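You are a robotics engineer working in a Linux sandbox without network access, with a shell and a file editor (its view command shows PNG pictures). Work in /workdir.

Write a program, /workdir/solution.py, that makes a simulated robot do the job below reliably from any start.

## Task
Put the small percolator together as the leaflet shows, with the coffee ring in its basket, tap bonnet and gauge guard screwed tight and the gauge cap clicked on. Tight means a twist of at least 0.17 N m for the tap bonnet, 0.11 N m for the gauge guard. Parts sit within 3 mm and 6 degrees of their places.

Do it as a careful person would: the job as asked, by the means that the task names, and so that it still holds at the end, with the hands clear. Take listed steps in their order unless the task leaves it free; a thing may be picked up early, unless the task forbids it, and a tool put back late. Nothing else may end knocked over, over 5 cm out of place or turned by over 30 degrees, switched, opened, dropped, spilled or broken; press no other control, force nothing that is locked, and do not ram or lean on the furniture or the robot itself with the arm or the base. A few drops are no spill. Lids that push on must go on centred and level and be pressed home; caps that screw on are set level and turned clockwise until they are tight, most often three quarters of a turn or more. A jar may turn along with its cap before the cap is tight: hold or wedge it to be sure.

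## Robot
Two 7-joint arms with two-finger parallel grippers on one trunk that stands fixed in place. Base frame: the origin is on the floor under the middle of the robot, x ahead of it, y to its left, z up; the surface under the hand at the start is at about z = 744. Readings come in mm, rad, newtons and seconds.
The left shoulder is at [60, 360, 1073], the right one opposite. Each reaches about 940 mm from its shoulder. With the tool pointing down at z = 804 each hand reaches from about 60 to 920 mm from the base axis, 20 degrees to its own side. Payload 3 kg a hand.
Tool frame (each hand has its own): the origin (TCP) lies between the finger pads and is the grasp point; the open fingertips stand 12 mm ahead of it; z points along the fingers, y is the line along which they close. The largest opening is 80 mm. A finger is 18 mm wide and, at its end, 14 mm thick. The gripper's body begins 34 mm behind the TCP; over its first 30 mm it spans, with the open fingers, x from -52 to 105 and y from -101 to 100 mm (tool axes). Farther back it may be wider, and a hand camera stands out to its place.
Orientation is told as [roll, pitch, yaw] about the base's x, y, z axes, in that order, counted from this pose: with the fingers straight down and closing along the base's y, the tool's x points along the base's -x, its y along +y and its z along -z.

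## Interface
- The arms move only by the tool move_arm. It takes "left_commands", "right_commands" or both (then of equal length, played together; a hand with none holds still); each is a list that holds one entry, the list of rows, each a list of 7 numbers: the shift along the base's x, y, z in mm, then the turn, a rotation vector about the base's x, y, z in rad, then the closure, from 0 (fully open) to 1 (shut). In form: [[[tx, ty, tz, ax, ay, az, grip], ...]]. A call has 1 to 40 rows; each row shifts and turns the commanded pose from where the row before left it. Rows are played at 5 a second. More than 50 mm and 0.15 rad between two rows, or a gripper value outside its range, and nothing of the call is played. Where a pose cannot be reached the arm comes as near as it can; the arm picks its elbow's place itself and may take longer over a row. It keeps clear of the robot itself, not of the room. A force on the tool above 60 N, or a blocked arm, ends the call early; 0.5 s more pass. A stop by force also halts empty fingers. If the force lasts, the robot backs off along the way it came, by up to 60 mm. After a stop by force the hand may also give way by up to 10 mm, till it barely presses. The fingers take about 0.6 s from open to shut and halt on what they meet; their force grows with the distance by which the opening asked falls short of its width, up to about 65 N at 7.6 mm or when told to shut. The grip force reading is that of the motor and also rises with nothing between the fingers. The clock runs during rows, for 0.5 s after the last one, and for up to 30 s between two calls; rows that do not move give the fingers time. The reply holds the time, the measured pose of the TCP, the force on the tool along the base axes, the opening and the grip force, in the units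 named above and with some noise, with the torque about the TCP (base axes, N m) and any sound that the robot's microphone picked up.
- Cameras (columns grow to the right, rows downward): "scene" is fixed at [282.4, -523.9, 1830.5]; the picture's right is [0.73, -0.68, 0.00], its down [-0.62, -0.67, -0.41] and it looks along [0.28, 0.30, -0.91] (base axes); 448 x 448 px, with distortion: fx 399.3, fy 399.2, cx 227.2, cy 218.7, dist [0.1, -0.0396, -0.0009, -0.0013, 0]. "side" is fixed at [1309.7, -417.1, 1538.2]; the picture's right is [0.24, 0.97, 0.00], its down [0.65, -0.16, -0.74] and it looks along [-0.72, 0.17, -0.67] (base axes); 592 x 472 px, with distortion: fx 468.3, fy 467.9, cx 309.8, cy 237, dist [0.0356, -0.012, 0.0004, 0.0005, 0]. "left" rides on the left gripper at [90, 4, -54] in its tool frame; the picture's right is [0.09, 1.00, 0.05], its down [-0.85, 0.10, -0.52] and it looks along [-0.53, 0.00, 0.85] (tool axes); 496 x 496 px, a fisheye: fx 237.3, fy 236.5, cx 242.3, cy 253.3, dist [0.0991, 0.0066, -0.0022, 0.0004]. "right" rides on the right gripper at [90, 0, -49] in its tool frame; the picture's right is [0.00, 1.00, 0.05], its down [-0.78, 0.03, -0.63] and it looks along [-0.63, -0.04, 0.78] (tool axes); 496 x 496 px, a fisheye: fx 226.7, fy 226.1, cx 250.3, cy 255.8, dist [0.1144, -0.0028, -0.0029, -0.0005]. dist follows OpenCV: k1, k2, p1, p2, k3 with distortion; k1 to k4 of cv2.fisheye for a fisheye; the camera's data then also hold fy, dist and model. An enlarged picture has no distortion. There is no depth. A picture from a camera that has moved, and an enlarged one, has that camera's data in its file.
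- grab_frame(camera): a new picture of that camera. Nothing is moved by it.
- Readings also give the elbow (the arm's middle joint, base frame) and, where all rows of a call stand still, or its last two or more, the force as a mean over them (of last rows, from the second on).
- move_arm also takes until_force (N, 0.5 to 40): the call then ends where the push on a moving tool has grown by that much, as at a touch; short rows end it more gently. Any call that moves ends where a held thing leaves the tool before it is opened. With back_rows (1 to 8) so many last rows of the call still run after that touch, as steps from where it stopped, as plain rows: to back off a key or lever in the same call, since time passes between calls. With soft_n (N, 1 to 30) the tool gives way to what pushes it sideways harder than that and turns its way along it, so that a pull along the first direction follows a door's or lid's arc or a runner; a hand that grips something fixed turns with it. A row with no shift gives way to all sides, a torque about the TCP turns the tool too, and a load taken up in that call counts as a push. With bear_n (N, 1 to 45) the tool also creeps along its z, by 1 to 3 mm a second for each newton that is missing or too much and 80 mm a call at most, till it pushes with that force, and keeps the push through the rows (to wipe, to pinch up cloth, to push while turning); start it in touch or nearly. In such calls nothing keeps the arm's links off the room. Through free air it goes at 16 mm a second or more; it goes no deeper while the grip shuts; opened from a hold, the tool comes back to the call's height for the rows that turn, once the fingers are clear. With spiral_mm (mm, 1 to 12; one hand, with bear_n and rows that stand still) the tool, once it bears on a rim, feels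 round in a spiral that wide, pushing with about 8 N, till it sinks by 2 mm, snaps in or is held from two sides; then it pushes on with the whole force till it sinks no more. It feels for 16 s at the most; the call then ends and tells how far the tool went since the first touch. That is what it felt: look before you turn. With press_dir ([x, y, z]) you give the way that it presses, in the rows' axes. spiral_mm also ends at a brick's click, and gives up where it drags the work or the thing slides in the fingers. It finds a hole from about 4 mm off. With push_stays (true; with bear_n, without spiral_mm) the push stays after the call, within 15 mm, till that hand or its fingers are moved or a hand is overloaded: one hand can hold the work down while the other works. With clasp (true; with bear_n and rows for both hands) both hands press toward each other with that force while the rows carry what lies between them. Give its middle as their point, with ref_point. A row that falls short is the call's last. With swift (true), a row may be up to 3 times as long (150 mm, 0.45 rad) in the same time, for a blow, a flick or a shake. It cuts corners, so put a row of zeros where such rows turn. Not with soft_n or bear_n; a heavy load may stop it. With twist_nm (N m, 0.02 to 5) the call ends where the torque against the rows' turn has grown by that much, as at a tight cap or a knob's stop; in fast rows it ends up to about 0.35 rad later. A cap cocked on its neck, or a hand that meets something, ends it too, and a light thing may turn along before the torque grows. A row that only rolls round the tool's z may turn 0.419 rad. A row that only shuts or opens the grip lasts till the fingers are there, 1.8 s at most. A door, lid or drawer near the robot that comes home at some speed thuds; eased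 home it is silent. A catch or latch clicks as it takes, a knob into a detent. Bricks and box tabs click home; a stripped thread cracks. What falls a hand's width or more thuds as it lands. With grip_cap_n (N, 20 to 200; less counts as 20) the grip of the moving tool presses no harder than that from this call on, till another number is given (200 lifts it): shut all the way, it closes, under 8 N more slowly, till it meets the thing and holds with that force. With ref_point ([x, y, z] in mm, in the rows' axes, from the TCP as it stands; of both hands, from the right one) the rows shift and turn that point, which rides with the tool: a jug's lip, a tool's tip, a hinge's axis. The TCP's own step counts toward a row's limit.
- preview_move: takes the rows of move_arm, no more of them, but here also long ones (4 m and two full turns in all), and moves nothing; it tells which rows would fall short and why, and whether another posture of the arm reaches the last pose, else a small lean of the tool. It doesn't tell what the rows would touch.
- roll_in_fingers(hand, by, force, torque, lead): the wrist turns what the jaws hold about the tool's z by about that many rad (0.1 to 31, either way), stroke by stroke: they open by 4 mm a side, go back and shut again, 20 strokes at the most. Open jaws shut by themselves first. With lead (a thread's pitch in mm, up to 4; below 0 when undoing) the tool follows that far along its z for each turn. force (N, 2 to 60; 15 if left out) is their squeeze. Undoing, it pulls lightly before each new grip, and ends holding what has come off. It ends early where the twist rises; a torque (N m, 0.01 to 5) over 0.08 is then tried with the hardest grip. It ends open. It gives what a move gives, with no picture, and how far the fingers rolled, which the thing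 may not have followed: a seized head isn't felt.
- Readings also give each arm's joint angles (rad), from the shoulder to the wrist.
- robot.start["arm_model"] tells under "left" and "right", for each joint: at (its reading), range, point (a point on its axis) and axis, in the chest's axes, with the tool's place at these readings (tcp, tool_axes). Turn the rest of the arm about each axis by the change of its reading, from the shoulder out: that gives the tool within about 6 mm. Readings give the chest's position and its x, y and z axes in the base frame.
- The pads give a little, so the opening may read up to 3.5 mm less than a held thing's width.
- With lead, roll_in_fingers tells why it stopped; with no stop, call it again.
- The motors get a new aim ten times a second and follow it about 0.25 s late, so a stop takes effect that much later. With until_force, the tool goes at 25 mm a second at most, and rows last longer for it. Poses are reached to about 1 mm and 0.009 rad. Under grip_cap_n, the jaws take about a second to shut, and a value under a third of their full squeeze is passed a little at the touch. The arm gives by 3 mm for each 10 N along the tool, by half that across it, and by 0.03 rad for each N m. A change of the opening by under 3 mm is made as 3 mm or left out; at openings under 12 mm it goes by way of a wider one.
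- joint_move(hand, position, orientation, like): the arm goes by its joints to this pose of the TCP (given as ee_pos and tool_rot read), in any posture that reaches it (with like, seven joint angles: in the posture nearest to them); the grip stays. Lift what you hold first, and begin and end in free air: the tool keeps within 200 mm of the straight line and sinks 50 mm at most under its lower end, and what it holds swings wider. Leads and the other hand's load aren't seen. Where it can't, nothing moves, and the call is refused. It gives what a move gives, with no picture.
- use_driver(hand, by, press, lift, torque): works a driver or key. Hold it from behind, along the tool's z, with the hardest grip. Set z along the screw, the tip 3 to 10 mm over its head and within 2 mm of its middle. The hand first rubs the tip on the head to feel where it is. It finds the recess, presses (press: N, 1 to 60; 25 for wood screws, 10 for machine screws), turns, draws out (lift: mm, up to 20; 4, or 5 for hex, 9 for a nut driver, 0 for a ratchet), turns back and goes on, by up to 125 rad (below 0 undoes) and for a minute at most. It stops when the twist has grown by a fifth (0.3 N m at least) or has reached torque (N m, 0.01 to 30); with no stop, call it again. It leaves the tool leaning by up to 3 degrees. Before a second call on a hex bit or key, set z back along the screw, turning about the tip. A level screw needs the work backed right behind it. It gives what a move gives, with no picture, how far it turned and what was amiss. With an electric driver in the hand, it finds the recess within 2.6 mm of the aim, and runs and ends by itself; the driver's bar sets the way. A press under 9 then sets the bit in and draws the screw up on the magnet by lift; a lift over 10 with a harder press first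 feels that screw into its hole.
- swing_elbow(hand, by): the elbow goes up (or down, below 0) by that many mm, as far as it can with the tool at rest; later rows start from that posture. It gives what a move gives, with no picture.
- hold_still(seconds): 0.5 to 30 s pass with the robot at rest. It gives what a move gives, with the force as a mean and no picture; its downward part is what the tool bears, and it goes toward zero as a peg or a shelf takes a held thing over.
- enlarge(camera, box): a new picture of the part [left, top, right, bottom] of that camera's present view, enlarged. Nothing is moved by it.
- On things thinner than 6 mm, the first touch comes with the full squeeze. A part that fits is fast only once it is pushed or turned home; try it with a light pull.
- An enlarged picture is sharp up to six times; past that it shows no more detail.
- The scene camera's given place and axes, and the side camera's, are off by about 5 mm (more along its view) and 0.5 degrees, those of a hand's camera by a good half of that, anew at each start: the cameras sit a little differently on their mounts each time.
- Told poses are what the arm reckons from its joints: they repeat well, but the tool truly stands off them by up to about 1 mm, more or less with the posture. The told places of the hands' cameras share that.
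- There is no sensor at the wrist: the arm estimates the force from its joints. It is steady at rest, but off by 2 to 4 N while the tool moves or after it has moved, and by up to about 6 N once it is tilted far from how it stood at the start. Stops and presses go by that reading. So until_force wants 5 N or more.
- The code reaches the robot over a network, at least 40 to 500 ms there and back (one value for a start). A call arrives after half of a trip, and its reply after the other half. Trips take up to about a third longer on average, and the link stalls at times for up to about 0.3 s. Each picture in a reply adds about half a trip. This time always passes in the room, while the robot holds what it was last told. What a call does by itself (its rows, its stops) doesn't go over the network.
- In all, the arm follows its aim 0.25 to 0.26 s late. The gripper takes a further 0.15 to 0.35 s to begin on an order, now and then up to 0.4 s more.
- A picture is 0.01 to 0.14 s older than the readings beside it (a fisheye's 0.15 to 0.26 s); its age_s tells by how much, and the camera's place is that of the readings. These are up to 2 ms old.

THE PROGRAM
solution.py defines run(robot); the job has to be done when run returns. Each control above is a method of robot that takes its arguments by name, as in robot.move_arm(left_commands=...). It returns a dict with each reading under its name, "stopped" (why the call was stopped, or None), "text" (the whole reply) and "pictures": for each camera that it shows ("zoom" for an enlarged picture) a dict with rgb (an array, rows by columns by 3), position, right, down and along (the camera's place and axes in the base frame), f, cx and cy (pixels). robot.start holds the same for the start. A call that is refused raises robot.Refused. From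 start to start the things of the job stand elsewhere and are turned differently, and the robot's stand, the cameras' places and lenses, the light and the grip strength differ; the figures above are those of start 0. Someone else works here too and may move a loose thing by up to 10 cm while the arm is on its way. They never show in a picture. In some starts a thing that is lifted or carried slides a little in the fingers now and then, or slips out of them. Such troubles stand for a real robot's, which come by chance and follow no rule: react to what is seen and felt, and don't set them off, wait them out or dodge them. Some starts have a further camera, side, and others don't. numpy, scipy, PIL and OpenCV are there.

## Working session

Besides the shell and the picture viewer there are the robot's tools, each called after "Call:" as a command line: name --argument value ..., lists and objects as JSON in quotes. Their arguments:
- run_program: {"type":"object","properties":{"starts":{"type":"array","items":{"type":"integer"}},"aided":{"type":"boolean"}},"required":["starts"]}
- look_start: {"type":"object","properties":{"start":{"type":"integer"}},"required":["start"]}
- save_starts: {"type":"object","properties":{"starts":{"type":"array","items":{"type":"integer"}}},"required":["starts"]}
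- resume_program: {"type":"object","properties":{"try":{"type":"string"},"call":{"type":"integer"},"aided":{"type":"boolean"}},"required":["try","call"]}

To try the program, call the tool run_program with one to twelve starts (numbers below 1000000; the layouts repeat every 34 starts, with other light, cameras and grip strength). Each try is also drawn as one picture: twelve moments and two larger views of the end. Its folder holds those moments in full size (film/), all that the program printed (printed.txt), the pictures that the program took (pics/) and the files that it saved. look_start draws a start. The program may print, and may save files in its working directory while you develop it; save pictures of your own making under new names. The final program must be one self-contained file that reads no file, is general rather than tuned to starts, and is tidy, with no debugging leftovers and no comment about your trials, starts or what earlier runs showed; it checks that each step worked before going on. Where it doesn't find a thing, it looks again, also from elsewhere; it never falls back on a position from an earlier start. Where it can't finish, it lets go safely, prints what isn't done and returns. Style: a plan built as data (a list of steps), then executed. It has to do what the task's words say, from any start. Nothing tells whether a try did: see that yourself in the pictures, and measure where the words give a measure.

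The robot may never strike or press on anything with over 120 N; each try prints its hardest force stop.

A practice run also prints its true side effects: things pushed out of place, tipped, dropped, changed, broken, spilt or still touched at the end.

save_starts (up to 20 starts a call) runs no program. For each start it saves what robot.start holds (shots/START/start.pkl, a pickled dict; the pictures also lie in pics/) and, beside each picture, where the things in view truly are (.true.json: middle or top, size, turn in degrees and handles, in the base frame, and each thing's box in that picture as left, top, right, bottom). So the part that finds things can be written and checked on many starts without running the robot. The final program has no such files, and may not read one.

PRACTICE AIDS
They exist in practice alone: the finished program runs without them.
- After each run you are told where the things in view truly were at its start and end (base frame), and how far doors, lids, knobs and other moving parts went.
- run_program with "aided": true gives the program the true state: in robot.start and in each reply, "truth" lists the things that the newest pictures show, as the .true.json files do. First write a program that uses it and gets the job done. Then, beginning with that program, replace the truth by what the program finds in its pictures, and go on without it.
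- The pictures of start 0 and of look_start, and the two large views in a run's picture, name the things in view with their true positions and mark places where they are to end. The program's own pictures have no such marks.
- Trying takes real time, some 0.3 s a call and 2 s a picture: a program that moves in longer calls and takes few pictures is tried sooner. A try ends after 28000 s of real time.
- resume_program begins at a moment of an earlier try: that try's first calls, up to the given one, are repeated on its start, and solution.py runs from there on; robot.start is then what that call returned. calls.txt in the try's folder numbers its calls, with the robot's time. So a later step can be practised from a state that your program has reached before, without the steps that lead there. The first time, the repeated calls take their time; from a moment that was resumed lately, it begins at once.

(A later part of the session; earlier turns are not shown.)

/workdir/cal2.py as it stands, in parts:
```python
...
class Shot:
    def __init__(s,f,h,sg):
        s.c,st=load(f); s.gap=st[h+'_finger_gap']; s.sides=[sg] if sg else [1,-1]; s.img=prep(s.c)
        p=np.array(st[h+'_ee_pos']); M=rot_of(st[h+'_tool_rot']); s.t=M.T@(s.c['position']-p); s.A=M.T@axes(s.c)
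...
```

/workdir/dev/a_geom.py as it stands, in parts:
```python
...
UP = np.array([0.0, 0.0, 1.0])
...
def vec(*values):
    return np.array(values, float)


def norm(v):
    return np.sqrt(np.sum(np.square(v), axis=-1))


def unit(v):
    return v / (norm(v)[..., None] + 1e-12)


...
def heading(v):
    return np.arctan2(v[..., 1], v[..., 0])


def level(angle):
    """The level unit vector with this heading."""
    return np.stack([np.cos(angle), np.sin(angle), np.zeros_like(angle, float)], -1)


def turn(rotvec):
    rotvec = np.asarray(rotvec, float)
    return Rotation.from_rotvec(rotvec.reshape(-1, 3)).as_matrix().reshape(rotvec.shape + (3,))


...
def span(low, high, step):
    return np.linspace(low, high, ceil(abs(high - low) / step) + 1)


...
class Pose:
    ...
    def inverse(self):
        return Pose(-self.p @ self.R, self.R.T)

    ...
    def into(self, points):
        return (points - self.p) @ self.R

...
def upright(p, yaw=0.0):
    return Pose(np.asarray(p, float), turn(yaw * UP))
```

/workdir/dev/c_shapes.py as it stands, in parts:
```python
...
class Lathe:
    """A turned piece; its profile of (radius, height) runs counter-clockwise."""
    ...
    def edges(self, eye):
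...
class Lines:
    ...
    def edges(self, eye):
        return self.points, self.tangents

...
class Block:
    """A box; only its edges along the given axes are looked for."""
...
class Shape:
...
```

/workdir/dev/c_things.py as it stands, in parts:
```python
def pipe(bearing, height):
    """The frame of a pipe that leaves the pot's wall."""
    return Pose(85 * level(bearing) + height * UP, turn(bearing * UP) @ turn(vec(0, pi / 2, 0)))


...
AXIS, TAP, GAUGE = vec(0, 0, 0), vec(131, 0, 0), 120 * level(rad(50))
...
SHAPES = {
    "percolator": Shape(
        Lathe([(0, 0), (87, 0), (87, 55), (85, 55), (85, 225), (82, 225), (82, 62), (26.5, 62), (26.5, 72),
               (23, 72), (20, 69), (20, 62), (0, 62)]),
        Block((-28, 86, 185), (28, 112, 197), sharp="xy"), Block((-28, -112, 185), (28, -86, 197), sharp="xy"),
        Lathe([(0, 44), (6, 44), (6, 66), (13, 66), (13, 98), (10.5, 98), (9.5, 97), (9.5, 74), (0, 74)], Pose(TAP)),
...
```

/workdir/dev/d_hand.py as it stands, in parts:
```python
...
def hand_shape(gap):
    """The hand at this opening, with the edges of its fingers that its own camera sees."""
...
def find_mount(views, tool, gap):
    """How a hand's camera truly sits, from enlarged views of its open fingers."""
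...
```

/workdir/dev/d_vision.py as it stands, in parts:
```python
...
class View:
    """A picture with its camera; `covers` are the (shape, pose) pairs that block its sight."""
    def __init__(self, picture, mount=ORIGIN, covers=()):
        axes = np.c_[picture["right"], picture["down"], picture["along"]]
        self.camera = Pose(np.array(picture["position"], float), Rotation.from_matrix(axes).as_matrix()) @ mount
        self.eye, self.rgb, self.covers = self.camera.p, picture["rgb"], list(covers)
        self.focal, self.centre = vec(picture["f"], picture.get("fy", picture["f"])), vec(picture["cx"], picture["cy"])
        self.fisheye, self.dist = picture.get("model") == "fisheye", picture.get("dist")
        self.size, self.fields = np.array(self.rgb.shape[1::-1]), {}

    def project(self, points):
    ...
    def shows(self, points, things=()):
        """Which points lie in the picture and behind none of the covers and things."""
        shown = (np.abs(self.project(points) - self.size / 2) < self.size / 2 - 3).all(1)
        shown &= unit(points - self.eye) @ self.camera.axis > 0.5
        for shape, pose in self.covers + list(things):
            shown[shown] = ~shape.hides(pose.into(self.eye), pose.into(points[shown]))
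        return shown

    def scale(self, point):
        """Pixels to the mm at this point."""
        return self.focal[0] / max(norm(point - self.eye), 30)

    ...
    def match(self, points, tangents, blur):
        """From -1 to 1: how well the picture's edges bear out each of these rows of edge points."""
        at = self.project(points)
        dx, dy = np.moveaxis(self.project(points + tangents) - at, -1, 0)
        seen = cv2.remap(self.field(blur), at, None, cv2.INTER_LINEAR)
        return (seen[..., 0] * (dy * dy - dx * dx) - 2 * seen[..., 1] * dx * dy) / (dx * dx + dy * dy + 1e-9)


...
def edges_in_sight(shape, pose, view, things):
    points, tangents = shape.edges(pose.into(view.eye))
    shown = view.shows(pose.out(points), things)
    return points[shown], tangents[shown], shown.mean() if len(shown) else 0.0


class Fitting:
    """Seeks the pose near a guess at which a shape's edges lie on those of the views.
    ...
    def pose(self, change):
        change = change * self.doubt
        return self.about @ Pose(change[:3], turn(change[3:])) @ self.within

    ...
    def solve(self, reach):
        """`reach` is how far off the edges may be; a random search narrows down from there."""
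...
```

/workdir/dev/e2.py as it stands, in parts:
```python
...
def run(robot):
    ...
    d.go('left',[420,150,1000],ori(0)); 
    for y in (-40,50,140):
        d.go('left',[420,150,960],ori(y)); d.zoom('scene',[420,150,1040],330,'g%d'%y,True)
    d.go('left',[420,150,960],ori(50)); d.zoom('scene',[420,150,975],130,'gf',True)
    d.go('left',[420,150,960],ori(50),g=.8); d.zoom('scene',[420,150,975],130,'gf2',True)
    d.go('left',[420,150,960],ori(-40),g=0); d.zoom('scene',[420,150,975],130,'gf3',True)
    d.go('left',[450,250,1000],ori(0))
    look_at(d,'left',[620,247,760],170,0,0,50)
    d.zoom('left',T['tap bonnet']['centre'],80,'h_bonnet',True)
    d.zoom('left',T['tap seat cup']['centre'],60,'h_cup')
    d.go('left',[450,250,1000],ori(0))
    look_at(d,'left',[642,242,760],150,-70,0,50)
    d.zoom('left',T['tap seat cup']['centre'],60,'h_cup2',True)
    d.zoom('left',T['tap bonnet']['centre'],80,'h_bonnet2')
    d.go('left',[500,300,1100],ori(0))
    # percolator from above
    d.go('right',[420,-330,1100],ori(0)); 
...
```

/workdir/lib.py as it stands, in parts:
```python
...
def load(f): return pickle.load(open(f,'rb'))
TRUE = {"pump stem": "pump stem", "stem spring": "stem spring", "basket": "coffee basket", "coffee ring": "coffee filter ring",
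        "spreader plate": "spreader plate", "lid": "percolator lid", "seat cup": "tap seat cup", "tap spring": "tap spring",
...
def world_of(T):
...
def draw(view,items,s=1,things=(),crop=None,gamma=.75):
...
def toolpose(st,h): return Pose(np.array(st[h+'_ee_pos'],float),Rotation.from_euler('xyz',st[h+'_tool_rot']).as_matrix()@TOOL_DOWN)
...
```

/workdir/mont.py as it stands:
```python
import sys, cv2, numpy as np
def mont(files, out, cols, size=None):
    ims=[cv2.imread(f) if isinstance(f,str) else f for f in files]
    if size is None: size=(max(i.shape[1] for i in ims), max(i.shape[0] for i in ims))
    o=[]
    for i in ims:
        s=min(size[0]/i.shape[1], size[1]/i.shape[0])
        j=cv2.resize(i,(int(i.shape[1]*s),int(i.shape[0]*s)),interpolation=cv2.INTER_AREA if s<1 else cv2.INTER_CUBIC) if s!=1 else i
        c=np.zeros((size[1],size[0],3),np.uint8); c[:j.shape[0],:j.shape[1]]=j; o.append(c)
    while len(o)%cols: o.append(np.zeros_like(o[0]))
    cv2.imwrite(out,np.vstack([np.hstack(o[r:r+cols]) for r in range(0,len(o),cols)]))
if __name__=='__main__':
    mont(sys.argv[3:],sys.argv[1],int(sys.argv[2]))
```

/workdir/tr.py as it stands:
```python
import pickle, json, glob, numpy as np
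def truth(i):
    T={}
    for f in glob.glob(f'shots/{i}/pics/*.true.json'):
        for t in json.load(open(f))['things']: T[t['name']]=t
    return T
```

Call:
run_program --starts '[8,28,6,14]' --aided true

```text
start 8: the program ran to its end; ended at 165 s after 119 calls; force stops 0; side effects: none; picture: runs/015_start8/film.png
truly, at the start (base frame, mm): pump stem middle [657.0, 132.0, 820.0], turned -48.0 degrees; stem spring middle [605.0, 123.0, 753.0], turned -83.0 degrees; coffee basket middle [595.0, 250.0, 770.0], turned -128.0 degrees; coffee filter ring middle [537.0, -385.0, 754.0], turned -9.0 degrees; spreader plate middle [494.0, 130.0, 753.0], turned 49.0 degrees; percolator lid middle [679.0, -453.0, 769.0], turned 106.0 degrees; tap seat cup middle [473.0, 273.0, 764.0], turned -101.0 degrees; tap spring middle [469.0, 237.0, 752.0], turned -62.0 degrees; sight tube middle [638.0, -337.0, 809.0], turned -89.0 degrees; tap bonnet middle [416.0, 258.0, 773.0], turned -4.0 degrees; gauge guard middle [705.0, -307.0, 808.0], turned -142.0 degrees; gauge cap middle [527.0, -523.0, 757.0], turned 26.0 degrees; small percolator middle [606.0, -97.0, 854.0], turned -46.0 degrees; basket tray middle [548.0, 190.0, 747.0], turned -75.0 degrees; percolator leaflet middle [884.0, 142.0, 874.0], turned -98.0 degrees; lid tray middle [621.0, -421.0, 753.0], turned -81.0 degrees
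truly, at the end (base frame, mm): pump stem middle [657.0, 132.0, 820.0], turned -48.0 degrees; stem spring middle [605.0, 123.0, 753.0], turned -83.0 degrees; coffee basket middle [595.0, 250.0, 770.0], turned -128.0 degrees; coffee filter ring middle [537.0, -385.0, 754.0], turned -9.0 degrees; spreader plate middle [494.0, 130.0, 753.0], turned 49.0 degrees; percolator lid middle [679.0, -453.0, 769.0], turned 106.0 degrees; tap seat cup middle [473.0, 273.0, 764.0], turned -101.0 degrees; tap spring middle [509.0, 238.0, 752.0], turned -60.0 degrees; sight tube middle [638.0, -337.0, 809.0], turned -89.0 degrees; tap bonnet middle [416.0, 258.0, 773.0], turned -4.0 degrees; gauge guard middle [705.0, -307.0, 808.0], turned -142.0 degrees; gauge cap middle [527.0, -523.0, 757.0], turned 26.0 degrees; small percolator middle [606.0, -97.0, 854.0], turned -46.0 degrees; percolator leaflet middle [884.0, 142.0, 874.0], turned -98.0 degrees; basket tray middle [548.0, 190.0, 747.0], turned -75.0 degrees; lid tray middle [621.0, -421.0, 753.0], turned -81.0 degrees

start 28: the program ran to its end; ended at 213 s after 159 calls; force stops 0; side effects: none; picture: runs/015_start28/film.png
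truly, at the start (base frame, mm): pump stem middle [619.0, 128.0, 814.0], turned 40.0 degrees; stem spring middle [574.0, 154.0, 747.0], turned 178.0 degrees; coffee basket middle [572.0, 271.0, 764.0], turned 34.0 degrees; coffee filter ring middle [565.0, -329.0, 748.0], turned -119.0 degrees; spreader plate middle [462.0, 164.0, 747.0], turned -52.0 degrees; percolator lid middle [681.0, -459.0, 763.0], turned 64.0 degrees; tap seat cup middle [448.0, 286.0, 758.0], turned -147.0 degrees; tap spring middle [572.0, 370.0, 742.0], turned -171.0 degrees; sight tube middle [681.0, -301.0, 803.0], turned 167.0 degrees; tap bonnet middle [405.0, 268.0, 767.0], turned 149.0 degrees; gauge guard middle [737.0, -323.0, 802.0], turned 52.0 degrees; gauge cap middle [512.0, -448.0, 751.0], turned -128.0 degrees; basket tray middle [525.0, 208.0, 741.0], turned -87.0 degrees; small percolator middle [631.0, -81.0, 848.0], turned -127.0 degrees; percolator leaflet middle [852.0, 200.0, 868.0], turned -82.0 degrees; lid tray middle [629.0, -413.0, 747.0], turned -95.0 degrees
truly, at the end (base frame, mm): pump stem middle [619.0, 128.0, 814.0], turned 40.0 degrees; stem spring middle [574.0, 154.0, 747.0], turned 178.0 degrees; coffee basket middle [572.0, 271.0, 764.0], turned 34.0 degrees; coffee filter ring middle [565.0, -329.0, 748.0], turned -119.0 degrees; spreader plate middle [462.0, 164.0, 747.0], turned -52.0 degrees; percolator lid middle [681.0, -459.0, 763.0], turned 64.0 degrees; tap seat cup middle [448.0, 286.0, 758.0], turned -147.0 degrees; tap spring middle [572.0, 370.0, 742.0], turned -171.0 degrees; sight tube middle [681.0, -301.0, 803.0], turned 167.0 degrees; tap bonnet middle [405.0, 268.0, 767.0], turned 149.0 degrees; gauge guard middle [737.0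, -323.0, 802.0], turned 52.0 degrees; gauge cap middle [570.0, -500.0, 751.0], turned -128.0 degrees; lid tray middle [629.0, -413.0, 747.0], turned -95.0 degrees; small percolator middle [631.0, -81.0, 848.0], turned -127.0 degrees

start 6: the program ran to its end; ended at 186 s after 135 calls; force stops 0; side effects: none; picture: runs/015_start6/film.png
truly, at the start (base frame, mm): pump stem middle [507.0, 113.0, 827.0], turned -102.0 degrees; stem spring middle [589.0, 99.0, 756.0], turned -9.0 degrees; coffee basket middle [489.0, 268.0, 777.0], turned -168.0 degrees; coffee filter ring middle [344.0, -341.0, 761.0], turned -111.0 degrees; spreader plate middle [368.0, 185.0, 760.0], turned 118.0 degrees; percolator lid middle [472.0, -430.0, 776.0], turned -118.0 degrees; tap seat cup middle [607.0, 232.0, 767.0], turned 166.0 degrees; tap spring middle [544.0, 345.0, 755.0], turned -164.0 degrees; sight tube middle [445.0, -294.0, 816.0], turned 22.0 degrees; tap bonnet middle [371.0, 324.0, 769.0], turned 2.0 degrees; gauge guard middle [547.0, -291.0, 815.0], turned 180.0 degrees; gauge cap middle [302.0, -492.0, 764.0], turned -35.0 degrees; small percolator middle [536.0, -104.0, 861.0], turned -115.0 degrees; percolator leaflet middle [792.0, 211.0, 881.0], turned -95.0 degrees; basket tray middle [432.0, 212.0, 754.0], turned -100.0 degrees; lid tray middle [423.0, -403.0, 760.0], turned -96.0 degrees
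truly, at the end (base frame, mm): pump stem middle [507.0, 113.0, 827.0], turned -102.0 degrees; stem spring middle [589.0, 99.0, 756.0], turned -9.0 degrees; coffee basket middle [489.0, 268.0, 777.0], turned -168.0 degrees; coffee filter ring middle [344.0, -341.0, 761.0], turned -111.0 degrees; spreader plate middle [368.0, 185.0, 760.0], turned 118.0 degrees; percolator lid middle [472.0, -430.0, 776.0], turned -118.0 degrees; tap seat cup middle [607.0, 232.0, 767.0], turned 166.0 degrees; tap spring middle [544.0, 345.0, 755.0], turned -164.0 degrees; sight tube middle [445.0, -294.0, 816.0], turned 22.0 degrees; tap bonnet middle [371.0, 324.0, 769.0], turned 2.0 degrees; gauge guard middle [547.0, -291.0, 815.0], turned 180.0 degrees; gauge cap middle [302.0, -492.0, 764.0], turned -35.0 degrees; small percolator middle [536.0, -104.0, 861.0], turned -115.0 degrees; lid tray middle [423.0, -403.0, 760.0], turned -96.0 degrees; percolator leaflet middle [792.0, 211.0, 881.0], turned -95.0 degrees

start 14: the program ran to its end; ended at 168 s after 113 calls; force stops 0; side effects: none; picture: runs/015_start14/film.png
truly, at the start (base frame, mm): pump stem middle [570.0, 200.0, 821.0], turned -84.0 degrees; stem spring middle [603.0, 199.0, 754.0], turned 131.0 degrees; coffee basket middle [507.0, 321.0, 771.0], turned -167.0 degrees; coffee filter ring middle [488.0, -237.0, 755.0], turned 163.0 degrees; spreader plate middle [424.0, 182.0, 754.0], turned -165.0 degrees; percolator lid middle [630.0, -339.0, 770.0], turned 32.0 degrees; tap seat cup middle [519.0, 202.0, 765.0], turned 114.0 degrees; tap spring middle [393.0, 84.0, 749.0], turned 125.0 degrees; sight tube middle [602.0, -214.0, 810.0], turned -107.0 degrees; tap bonnet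 middle [393.0, 296.0, 762.0], turned -180.0 degrees; gauge guard middle [636.0, -195.0, 809.0], turned 24.0 degrees; gauge cap middle [459.0, -315.0, 758.0], turned 10.0 degrees; small percolator middle [616.0, 3.0, 855.0], turned -36.0 degrees; lid tray middle [573.0, -295.0, 754.0], turned -85.0 degrees; basket tray middle [462.0, 261.0, 748.0], turned -77.0 degrees; percolator leaflet middle [845.0, 307.0, 875.0], turned -76.0 degrees
truly, at the end (base frame, mm): pump stem middle [570.0, 200.0, 821.0], turned -84.0 degrees; stem spring middle [603.0, 199.0, 754.0], turned 131.0 degrees; coffee basket middle [507.0, 321.0, 771.0], turned -167.0 degrees; coffee filter ring middle [488.0, -237.0, 755.0], turned 163.0 degrees; spreader plate middle [424.0, 182.0, 754.0], turned -165.0 degrees; percolator lid middle [630.0, -339.0, 770.0], turned 32.0 degrees; tap seat cup middle [519.0, 202.0, 765.0], turned 114.0 degrees; tap spring middle [393.0, 84.0, 749.0], turned 125.0 degrees; sight tube middle [602.0, -214.0, 810.0], turned -107.0 degrees; tap bonnet middle [393.0, 296.0, 762.0], turned -180.0 degrees; gauge guard middle [636.0, -195.0, 809.0], turned 24.0 degrees; gauge cap middle [459.0, -315.0, 758.0], turned 10.0 degrees; small percolator middle [616.0, 3.0, 855.0], turned -36.0 degrees; percolator leaflet middle [845.0, 307.0, 875.0], turned -76.0 degrees; basket tray middle [462.0, 261.0, 748.0], turned -77.0 degrees; lid tray middle [573.0, -295.0, 754.0], turned -85.0 degrees
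```

```bash
cd /workdir && cat >> lib.py <<'E'
def closeups():
    out=[]
    for i in (8,28,6,14):
        D=load(f'runs/015_start{i}/views.pkl'); M={}
        for h in ('left','right'):
            M[h],q=find_mount([View(D[f'{h}_fin{s}'][0]) for s in (1,-1)],toolpose(D[h+'_0'][1],h),80.)
        for k,(c,st,T,h) in D.items():
            if k.endswith(':z'):
                cov=[(hand_shape(80.),toolpose(st,h))]; f=D.get(k[:-1]+'f')
                out.append((i,k.split(':')[1],View(c,M[h],cov),f and View(f[0],M[h],cov),world_of(T)))
    return out
def others(W,*n): return [(SHAPES[k],p) for k,p in W.items() if k not in n]
def spinfit(shape,pose,V,doubt,th,reach):
    d=list(doubt); 
    if shape.spins>1 and pose.lean<.5: d[5]=.5
    return max((Fitting(shape,pose@upright((0,0,0),k*2*pi/shape.spins),V,d,th).solve(reach) for k in range(shape.spins)),key=lambda f:f.match)
E
cat > t12.py <<'E'
from lib import *
C=closeups(); o=[]
for n in sys.argv[2:]:
    k=0
    for i,name,z,f,W in C:
        if name!=n: continue
        m=n if n in SHAPES else 'percolator'; th=others(W,m)
        fit=spinfit(SHAPES[m],W[m],[z],[1.5,1.5,.7,0.003,0.003,.02] if W[m].lean<.5 else [3,3,2,.1,.1,.1],th,2.5)
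        c=SHAPES[m].middle if n in SHAPES else {'tap':TAP+90*UP,'gauge':GAUGE+90*UP}.get(n,200*UP)
        print(i,n,'match %.2f sight %.2f'%(fit.match,fit.sight),fit.pose.out(c)-W[m].out(c))
        if k<int(sys.argv[1]): o.append(draw(z,[(SHAPES[m],fit.pose)],1,th)[::-1,::-1]); k+=1
mont(o,'v/m.png',4,(450,450))
E
python t12.py 3 tap gauge axis well
```

```text
8 tap match 0.51 sight 0.42 [ 2.19  0.58 -1.11]
8 tap match 0.44 sight 0.42 [ 2.02 -0.75 -1.53]
28 tap match 0.53 sight 0.41 [ 0.67 -0.62 -0.59]
28 tap match 0.56 sight 0.38 [ 0.6  -0.25 -1.62]
6 tap match 0.50 sight 0.40 [ 2.18 -2.01 -0.62]
6 tap match 0.49 sight 0.40 [ 1.13 -1.74 -1.08]
14 tap match 0.51 sight 0.42 [ 1.07  1.71 -0.54]
14 tap match 0.49 sight 0.46 [ 1.56  1.17 -0.93]
8 axis match 0.69 sight 1.00 [ 0.02 -0.85 -2.34]
8 axis match 0.64 sight 1.00 [-0.92 -1.09 -2.27]
8 axis match 0.70 sight 0.93 [-1.95 -1.5  -2.54]
8 axis match 0.68 sight 1.00 [-1.36 -1.62 -2.31]
28 axis match 0.69 sight 0.82 [-0.34  0.56 -1.79]
28 axis match 0.70 sight 1.00 [-0.24  1.14 -1.99]
28 axis match 0.68 sight 1.00 [-1.37  0.96 -2.39]
28 axis match 0.65 sight 1.00 [-0.49  1.26 -2.73]
6 axis match 0.67 sight 0.98 [ 0.05  0.18 -1.51]
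6 axis match 0.69 sight 1.00 [-0.54  0.23 -1.86]
6 axis match 0.62 sight 1.00 [-1.91  0.46 -2.43]
6 axis match 0.61 sight 1.00 [-1.09 -0.93 -1.65]
14 axis match 0.62 sight 1.00 [-0.42 -1.8  -3.14]
14 axis match 0.61 sight 1.00 [-1.12 -1.89 -2.62]
14 axis match 0.67 sight 0.90 [-0.32 -1.26 -2.17]
14 axis match 0.61 sight 1.00 [-0.68 -1.7  -1.91]
8 well match 0.66 sight 0.16 [ 3.08 -0.7  -3.52]
8 well match 0.62 sight 0.18 [ 1.19 -1.99 -4.04]
8 well match 0.56 sight 0.16 [ 1.45 -1.34 -3.35]
8 well match 0.65 sight 0.19 [ 1.48 -1.62 -4.11]
28 well match 0.57 sight 0.13 [ 2.19 -0.23 -3.03]
28 well match 0.60 sight 0.18 [ 0.88 -1.14 -4.03]
28 well match 0.69 sight 0.13 [ 3.04  1.12 -3.68]
28 well match 0.69 sight 0.16 [ 3.51  2.45 -4.48]
6 well match 0.57 sight 0.13 [ 3.57  0.39 -2.26]
6 well match 0.62 sight 0.13 [ 2.18 -0.44 -3.57]
6 well match 0.55 sight 0.13 [ 0.04  0.16 -3.18]
6 well match 0.60 sight 0.14 [ 1.46  0.97 -3.69]
14 well match 0.65 sight 0.16 [ 2.34 -1.67 -3.12]
14 well match 0.61 sight 0.17 [ 2.88 -2.33 -3.01]
14 well match 0.58 sight 0.16 [ 4.37 -0.81 -2.48]
14 well match 0.67 sight 0.15 [ 4.07 -0.77 -2.99]
```

View /workdir/v/m.png

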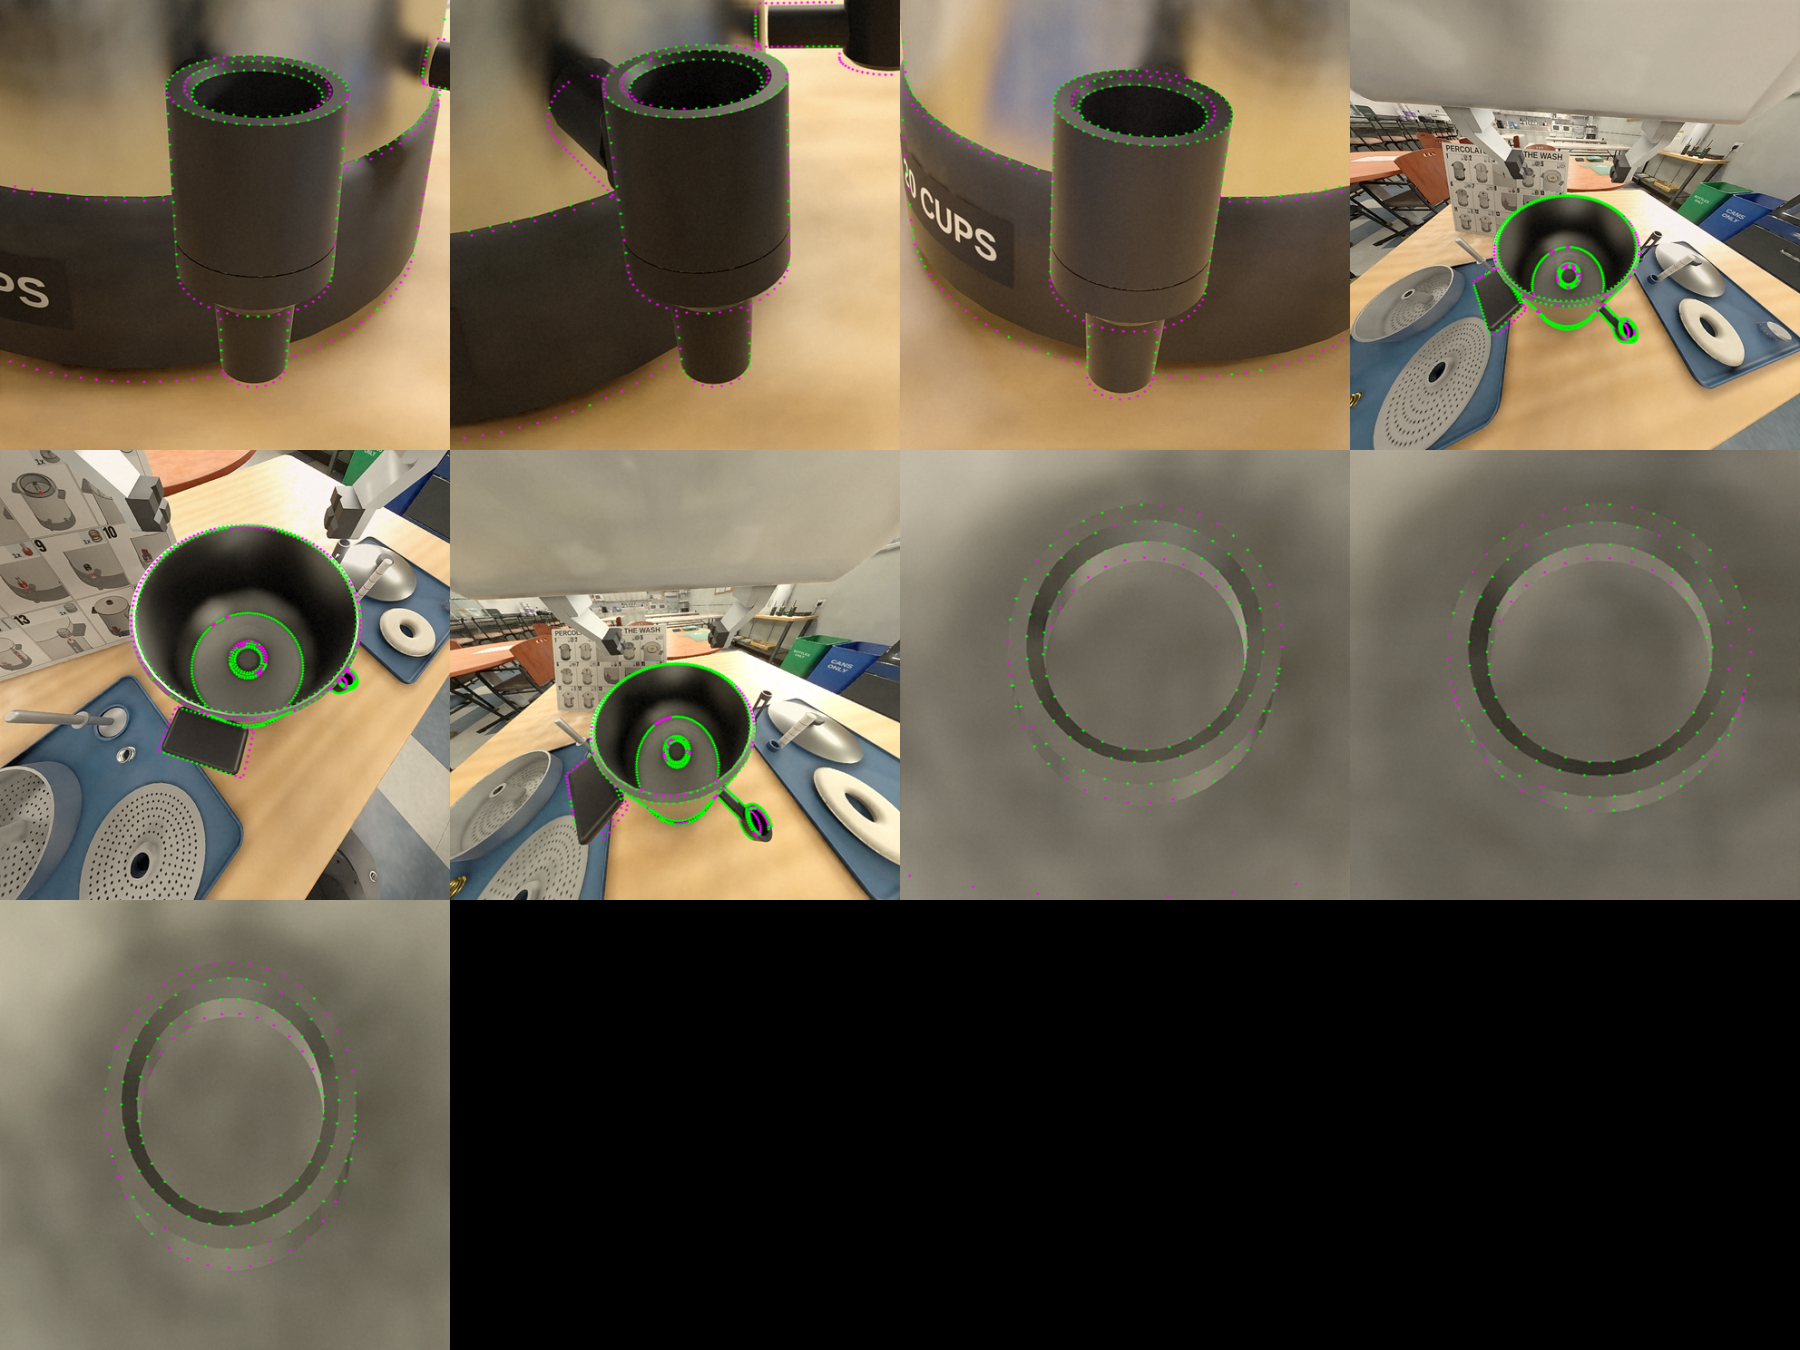

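```bash
cd /workdir && cat > dims.py <<'E'
from lib import *
from scipy.spatial import cKDTree
def alldata():
    out=[]; M={}
    for i in (8,28,6,14):
        D=load(f'runs/015_start{i}/views.pkl')
        for h in ('left','right'): M[i,h],q=find_mount([View(D[f'{h}_fin{s}'][0]) for s in (1,-1)],toolpose(D[h+'_0'][1],h),80.)
        for k,(c,st,T,h) in D.items():
            if k.endswith(':z'): out.append((i,k.split(':')[1],View(c,M[i,h],[(hand_shape(80.),toolpose(st,h))]),world_of(T),h))
    for h in ('left','right'):
        d=[load(f'runs/008_start1/{h}_fin0_{sg}.pkl') for sg in (1,-1)]; M[1,h],q=find_mount([View(c) for c,_ in d],toolpose(d[0][1],h),80.)
    W=world_of(truth(1))
    N={'h_bonnet':'bonnet','h_cap':'gauge cap','h_cup':'seat cup','h_guard':'gauge guard','h_lid':'lid','h_ring':'coffee ring','h_tube':'sight tube','p_all':'axis','p_gauge':'gauge','p_tap':'tap','p_top':'axis','p_well':'well'}
    for f in sorted(glob.glob('runs/006_start1/[hp]_*.pkl')):
        c,st=load(f); h=min(('left','right'),key=lambda h:norm(toolpose(st,h).p-c['position'])); n=[v for k,v in N.items() if '/'+k in f][0]
        out.append((1,n,View(c,M[1,h],[(hand_shape(80.),toolpose(st,h))]),W,h))
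    for R,i in (('012',8),('013',28)):
        TT=truth(i)
        for f in sorted(glob.glob(f'runs/{R}_start{i}/z*_[abcd].pkl')):
            c,z,st,T,h=load(f); TT.update({t['name']:t for t in T}); n=f.split('/')[-1][4:-6].replace('_',' '); v=View(z,M[i,h],[(hand_shape(float(round(st[h+'_finger_gap']))),toolpose(st,h))])
            if f[-5]=='a': out.append((R+n,n,v,world_of(TT),h))
            if f[-5]=='b' and n in('seat cup','gauge guard','tap spring'): out.append((R+n,'tap' if n!='gauge guard' else 'gauge',v,world_of(TT),h))
    return out
def dims(build,P,data,fixed=(),widths=(.9,.7,.5,.4,.3,.25,.25),sig=1.5,pose_sig=None):
    """data: [group, view, pose, things]"""
    keys=[k for k in P if k not in fixed]; P=dict(P); P0=dict(P); G=sorted({str(d[0]) for d in data}); nk=len(keys)
    xg=np.zeros((len(G),6)); xv=np.zeros((len(data),6)); SG=np.tile([.35,.35,.35,1e-4,1e-4,.006],(len(G),1)); SV=np.array([.5,.5,.5,.003,.003,.003])
    for d in data:
        if pose_sig: SG[G.index(str(d[0]))]=pose_sig(d[2])
    def pose(j):
        g,v,p,th=data[j]; a=xg[G.index(str(g))]; tcp=Pose(v.covers[0][1].p); return tcp@Pose(xv[j,:3],turn(xv[j,3:]))@tcp.inverse()@Pose(p.p+a[:3],turn(a[3:])@p.R)
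    for w0 in widths:
        S=build(**P); Ss=[build(**{**P,k:P[k]+.01}) for k in keys]; n=nk+6*len(G)+6*len(data); H=np.zeros((n,n)); b=np.zeros(n); ms=[]
        for j,(g,v,_,th) in enumerate(data):
            ps=pose(j); eye=ps.into(v.eye); p,t,_=edges_in_sight(S,ps,v,th)
            if len(p)<5: continue
            ac=unit(np.cross(t,p-eye)); sc=v.scale(ps.out(p).mean(0)); w=max(w0,1/sc); st=span(-3,3,.5)[:,None]
            seen=v.match(ps.out(p+w*st[...,None]*ac),t@ps.R.T,w*sc/2).clip(1e-3)**2*np.exp(-st**2/4); wt=np.sqrt(seen.max(0))/w**2; miss=w*(seen*st).sum(0)/seen.sum(0); ms.append(np.sqrt(seen[6]).mean())
            J=np.zeros((len(p),n))
            for k,s in enumerate(Ss):
                q=np.concatenate([pc.at.out(pc.edges(pc.at.into(eye))[0]) for pc in s.pieces]); dd,ii=cKDTree(q).query(p); e=((q[ii]-p)*ac).sum(1)/.01; J[:,k]=e*(dd<.6)*(np.abs(e)<6)
            A=ac@ps.R.T; gi=nk+6*G.index(str(g)); J[:,gi:gi+6]=np.c_[A,np.cross(p@ps.R.T,A)]; vi=nk+6*len(G)+6*j; J[:,vi:vi+6]=np.c_[A,np.cross(ps.out(p)-v.covers[0][1].p,A)]
            H+=J.T*wt@J; b+=J.T@(wt*miss)
        pr=1/np.r_[[sig]*nk,SG.ravel(),np.tile(SV,len(data))]**2; x=np.r_[[P[k]-P0[k] for k in keys],xg.ravel(),xv.ravel()]
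        C=np.linalg.inv(H+np.diag(pr)); dx=C@(b-pr*x)
        for k,d in zip(keys,dx): P[k]+=d
        xg+=dx[nk:nk+6*len(G)].reshape(-1,6); xv+=dx[nk+6*len(G):].reshape(-1,6)
    print(len(data),'views, match %.2f'%np.mean(ms),' '.join('%s=%.2f(%.1f)'%(k,P[k],np.sqrt(C[i,i])) for i,k in enumerate(keys)),'| shifts',xg.mean(0)[:3]+xv.mean(0)[:3],xv.std(0)[:3])
    return P,[pose(j) for j in range(len(data))]
E
cat > t13.py <<'E'
from dims import *
A=alldata()
def pot(rb,zb,z0,ro,ri,zr,zf,wo,zw,wc,wi,zc,zwf,hx,hy,h0,h1,tx,sr,sr1,sz,tz0,tr,tz,tc,ti,pr,pz,gx,gy,gz0,gr,gz1,ur,uz,uz2,ur2,qr,qz,seam):
    a=atan2(gy,gx)
    return Shape(Lathe([(0,z0),(rb,z0),(rb,zb),(ro-.01,zb),(ro,zr),(ri,zr),(ri,zf),(wo,zf),(wo,zw),(wc,zw),(wi,zc),(wi,zwf),(0,zwf)]),
        Block((-hx,86,h0),(hx,hy,h1),sharp="xy"),Block((-hx,-hy,h0),(hx,-86,h1),sharp="xy"),
        Lathe([(0,sz),(sr,sz),(sr1,tz0),(tr,tz0),(tr,seam),(0,seam)],Pose(vec(tx,0,0))),Lathe([(ti,seam),(tr,seam),(tr,tz),(tc,tz),(ti,tz-tc+ti)],Pose(vec(tx,0,0))),
        Lathe([(0,-5),(pr,-5),(pr,36),(0,36)],pipe(0,pz)),
        Lathe([(0,gz0),(gr,gz0),(gr,gz1),(ur,gz1),(ur,uz),(ur2,uz2),(0,uz2)],Pose(vec(gx,gy,0))),
        Lathe([(0,-2),(qr,-2),(qr,28),(0,28)],pipe(a,qz)))
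P=dict(rb=86,zb=55,z0=1,ro=85,ri=82,zr=224,zf=61,wo=26.2,zw=71,wc=22.7,wi=19.7,zc=68,zwf=61,hx=27,hy=111,h0=185,h1=196,tx=130.5,sr=5.5,sr1=6.5,sz=44,tz0=66.5,tr=13,tz=97,tc=10.7,ti=9.5,pr=7.5,pz=74,gx=77,gy=92,gz0=62,gr=12,gz1=82,ur=7.5,uz=88.5,uz2=90,ur2=6,qr=6,qz=71,seam=73.5)
D=[(i,v,W['percolator'],others(W,'percolator')) for i,n,v,W,h in A if n in('tap','gauge','axis','well')]; N=[n for i,n,v,W,h in A if n in('tap','gauge','axis','well')]
P,ps=dims(pot,P,D,widths=(1.2,1,.9,.7,.5,.4,.3,.3,.25,.25))
pick=[j for j,n in enumerate(N) if n=='gauge'][:3]+[j for j,n in enumerate(N) if n=='tap'][1::5][:3]+[j for j,n in enumerate(N) if n=='axis'][-3:-1]
mont([draw(D[j][1],[(pot(**P),ps[j])],1,D[j][3])[::-1,::-1] for j in pick],'v/m.png',4,(450,450))
E
time python t13.py
```

```text
55 views, match 0.55 rb=86.32(0.0) zb=55.66(0.2) z0=4.88(0.2) ro=85.45(0.0) ri=83.69(0.1) zr=222.17(0.2) zf=56.47(0.2) wo=25.98(0.0) zw=71.91(0.2) wc=22.69(0.0) wi=19.71(0.0) zc=64.66(0.3) zwf=59.84(0.2) hx=24.82(0.1) hy=112.17(0.1) h0=188.28(0.4) h1=194.40(0.3) tx=130.83(0.1) sr=5.72(0.0) sr1=7.41(0.1) sz=45.44(0.2) tz0=67.44(0.2) tr=12.82(0.0) tz=97.40(0.1) tc=10.70(1.5) ti=9.50(1.5) pr=6.83(0.0) pz=77.88(0.2) gx=77.13(0.1) gy=90.90(0.1) gz0=62.71(0.2) gr=11.84(0.0) gz1=80.95(0.2) ur=7.48(0.0) uz=88.14(0.3) uz2=88.54(0.2) ur2=7.22(0.0) qr=5.34(0.0) qz=69.42(0.2) seam=73.54(0.2) | shifts [-0.06 -0.24 -0.02] [0.49 0.47 0.73]
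real	0m40.997s
user	1m11.192s
sys	0m0.718s
```

View /workdir/v/m.png

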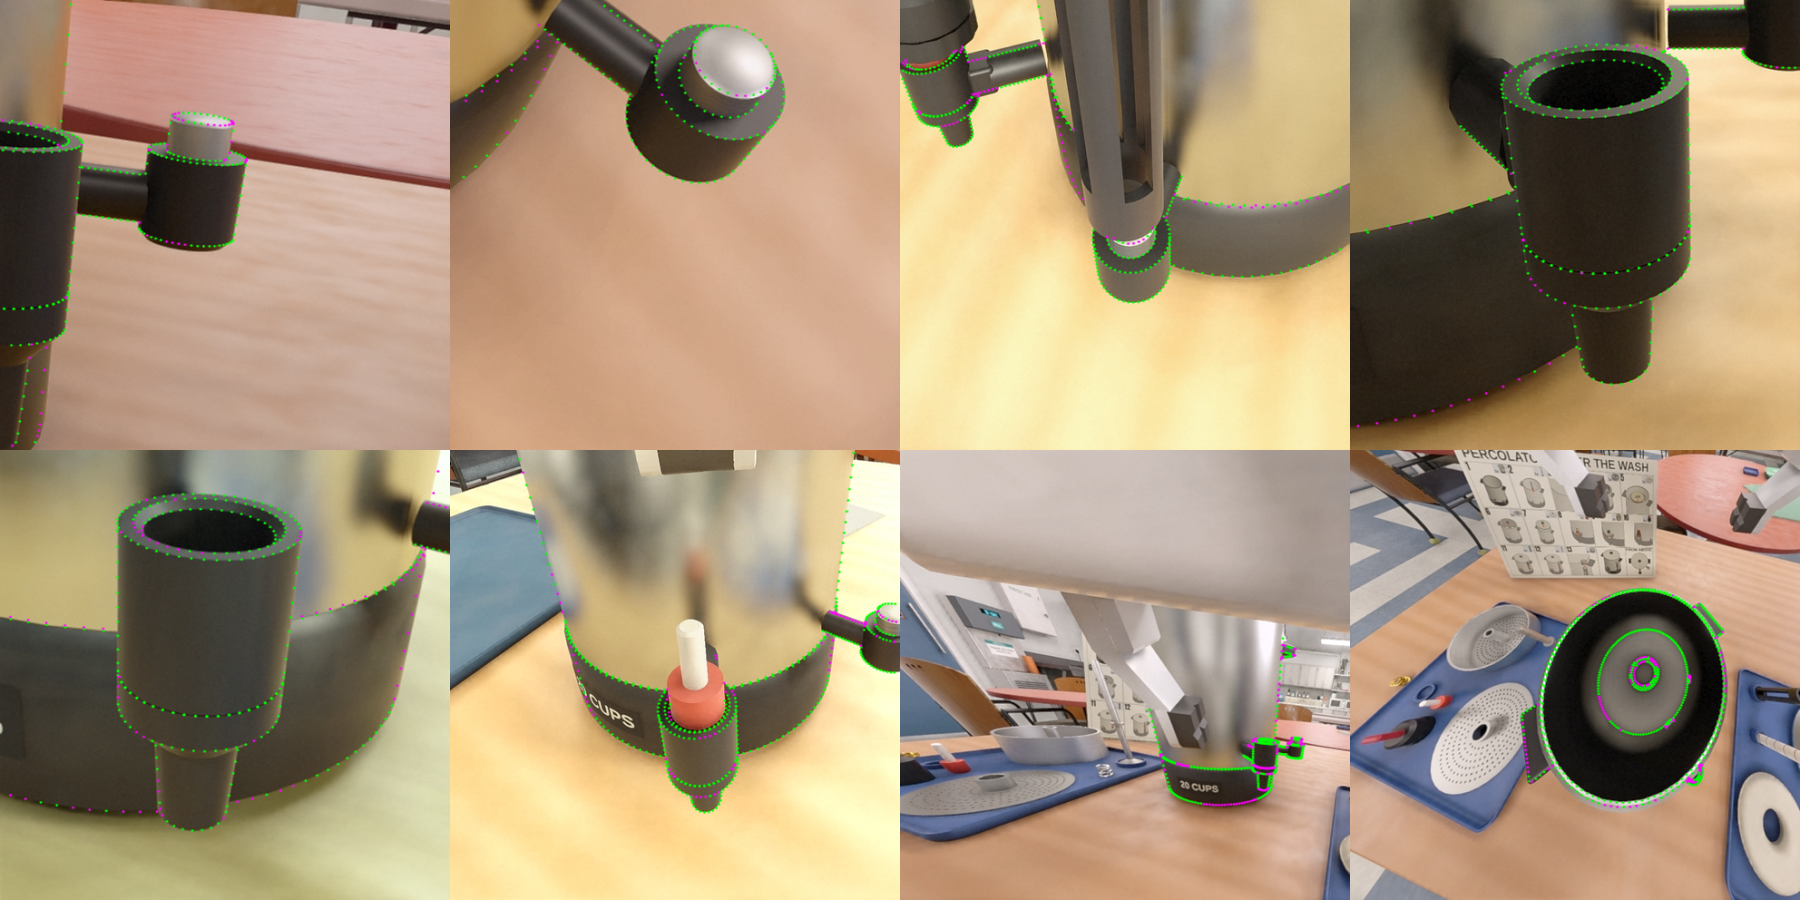

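```bash
cd /workdir && cat > t9.py <<'E'
from dims import *
A=alldata(); o=[]
for i,n,v,W,h in A:
    if n=='axis':
        p=W['percolator']; d=heading(v.eye-p.p)
        for a in (0,pi/2,pi):
            c=p.p+225*UP+84*level(d+a)
            if v.shows(c[None])[0]: o.append((v.scale(c),i,a,v,c))
r=[]
for a in (0,pi/2,pi):
  for sc,i,_,v,c in sorted([x for x in o if x[2]==a],key=lambda x:-x[0])[:2]:
    u=v.project(c[None])[0]; print(sc,i,a); h=int(14*sc); im=cv2.getRectSubPix(np.ascontiguousarray(v.rgb[:,:,::-1]),(2*h,2*h),tuple(map(float,u))); r.append(im[::-1,::-1])
for f in ('z04_pump_stem_d','z22_spreader_plate_d','z26_lid_d','z24_lid_b'):
    r.append(load(f'runs/012_start8/{f}.pkl')[0]['rgb'][::-1,::-1,::-1])
mont(r,'v/m.png',5,(380,380))
E
python t9.py
```

```text
1.9100225856697648 14 0
1.7983003873948862 6 0
1.3364352686251488 14 1.5707963267948966
1.2725294441221386 6 1.5707963267948966
1.0874224220592812 14 3.141592653589793
1.039271893815864 6 3.141592653589793
```

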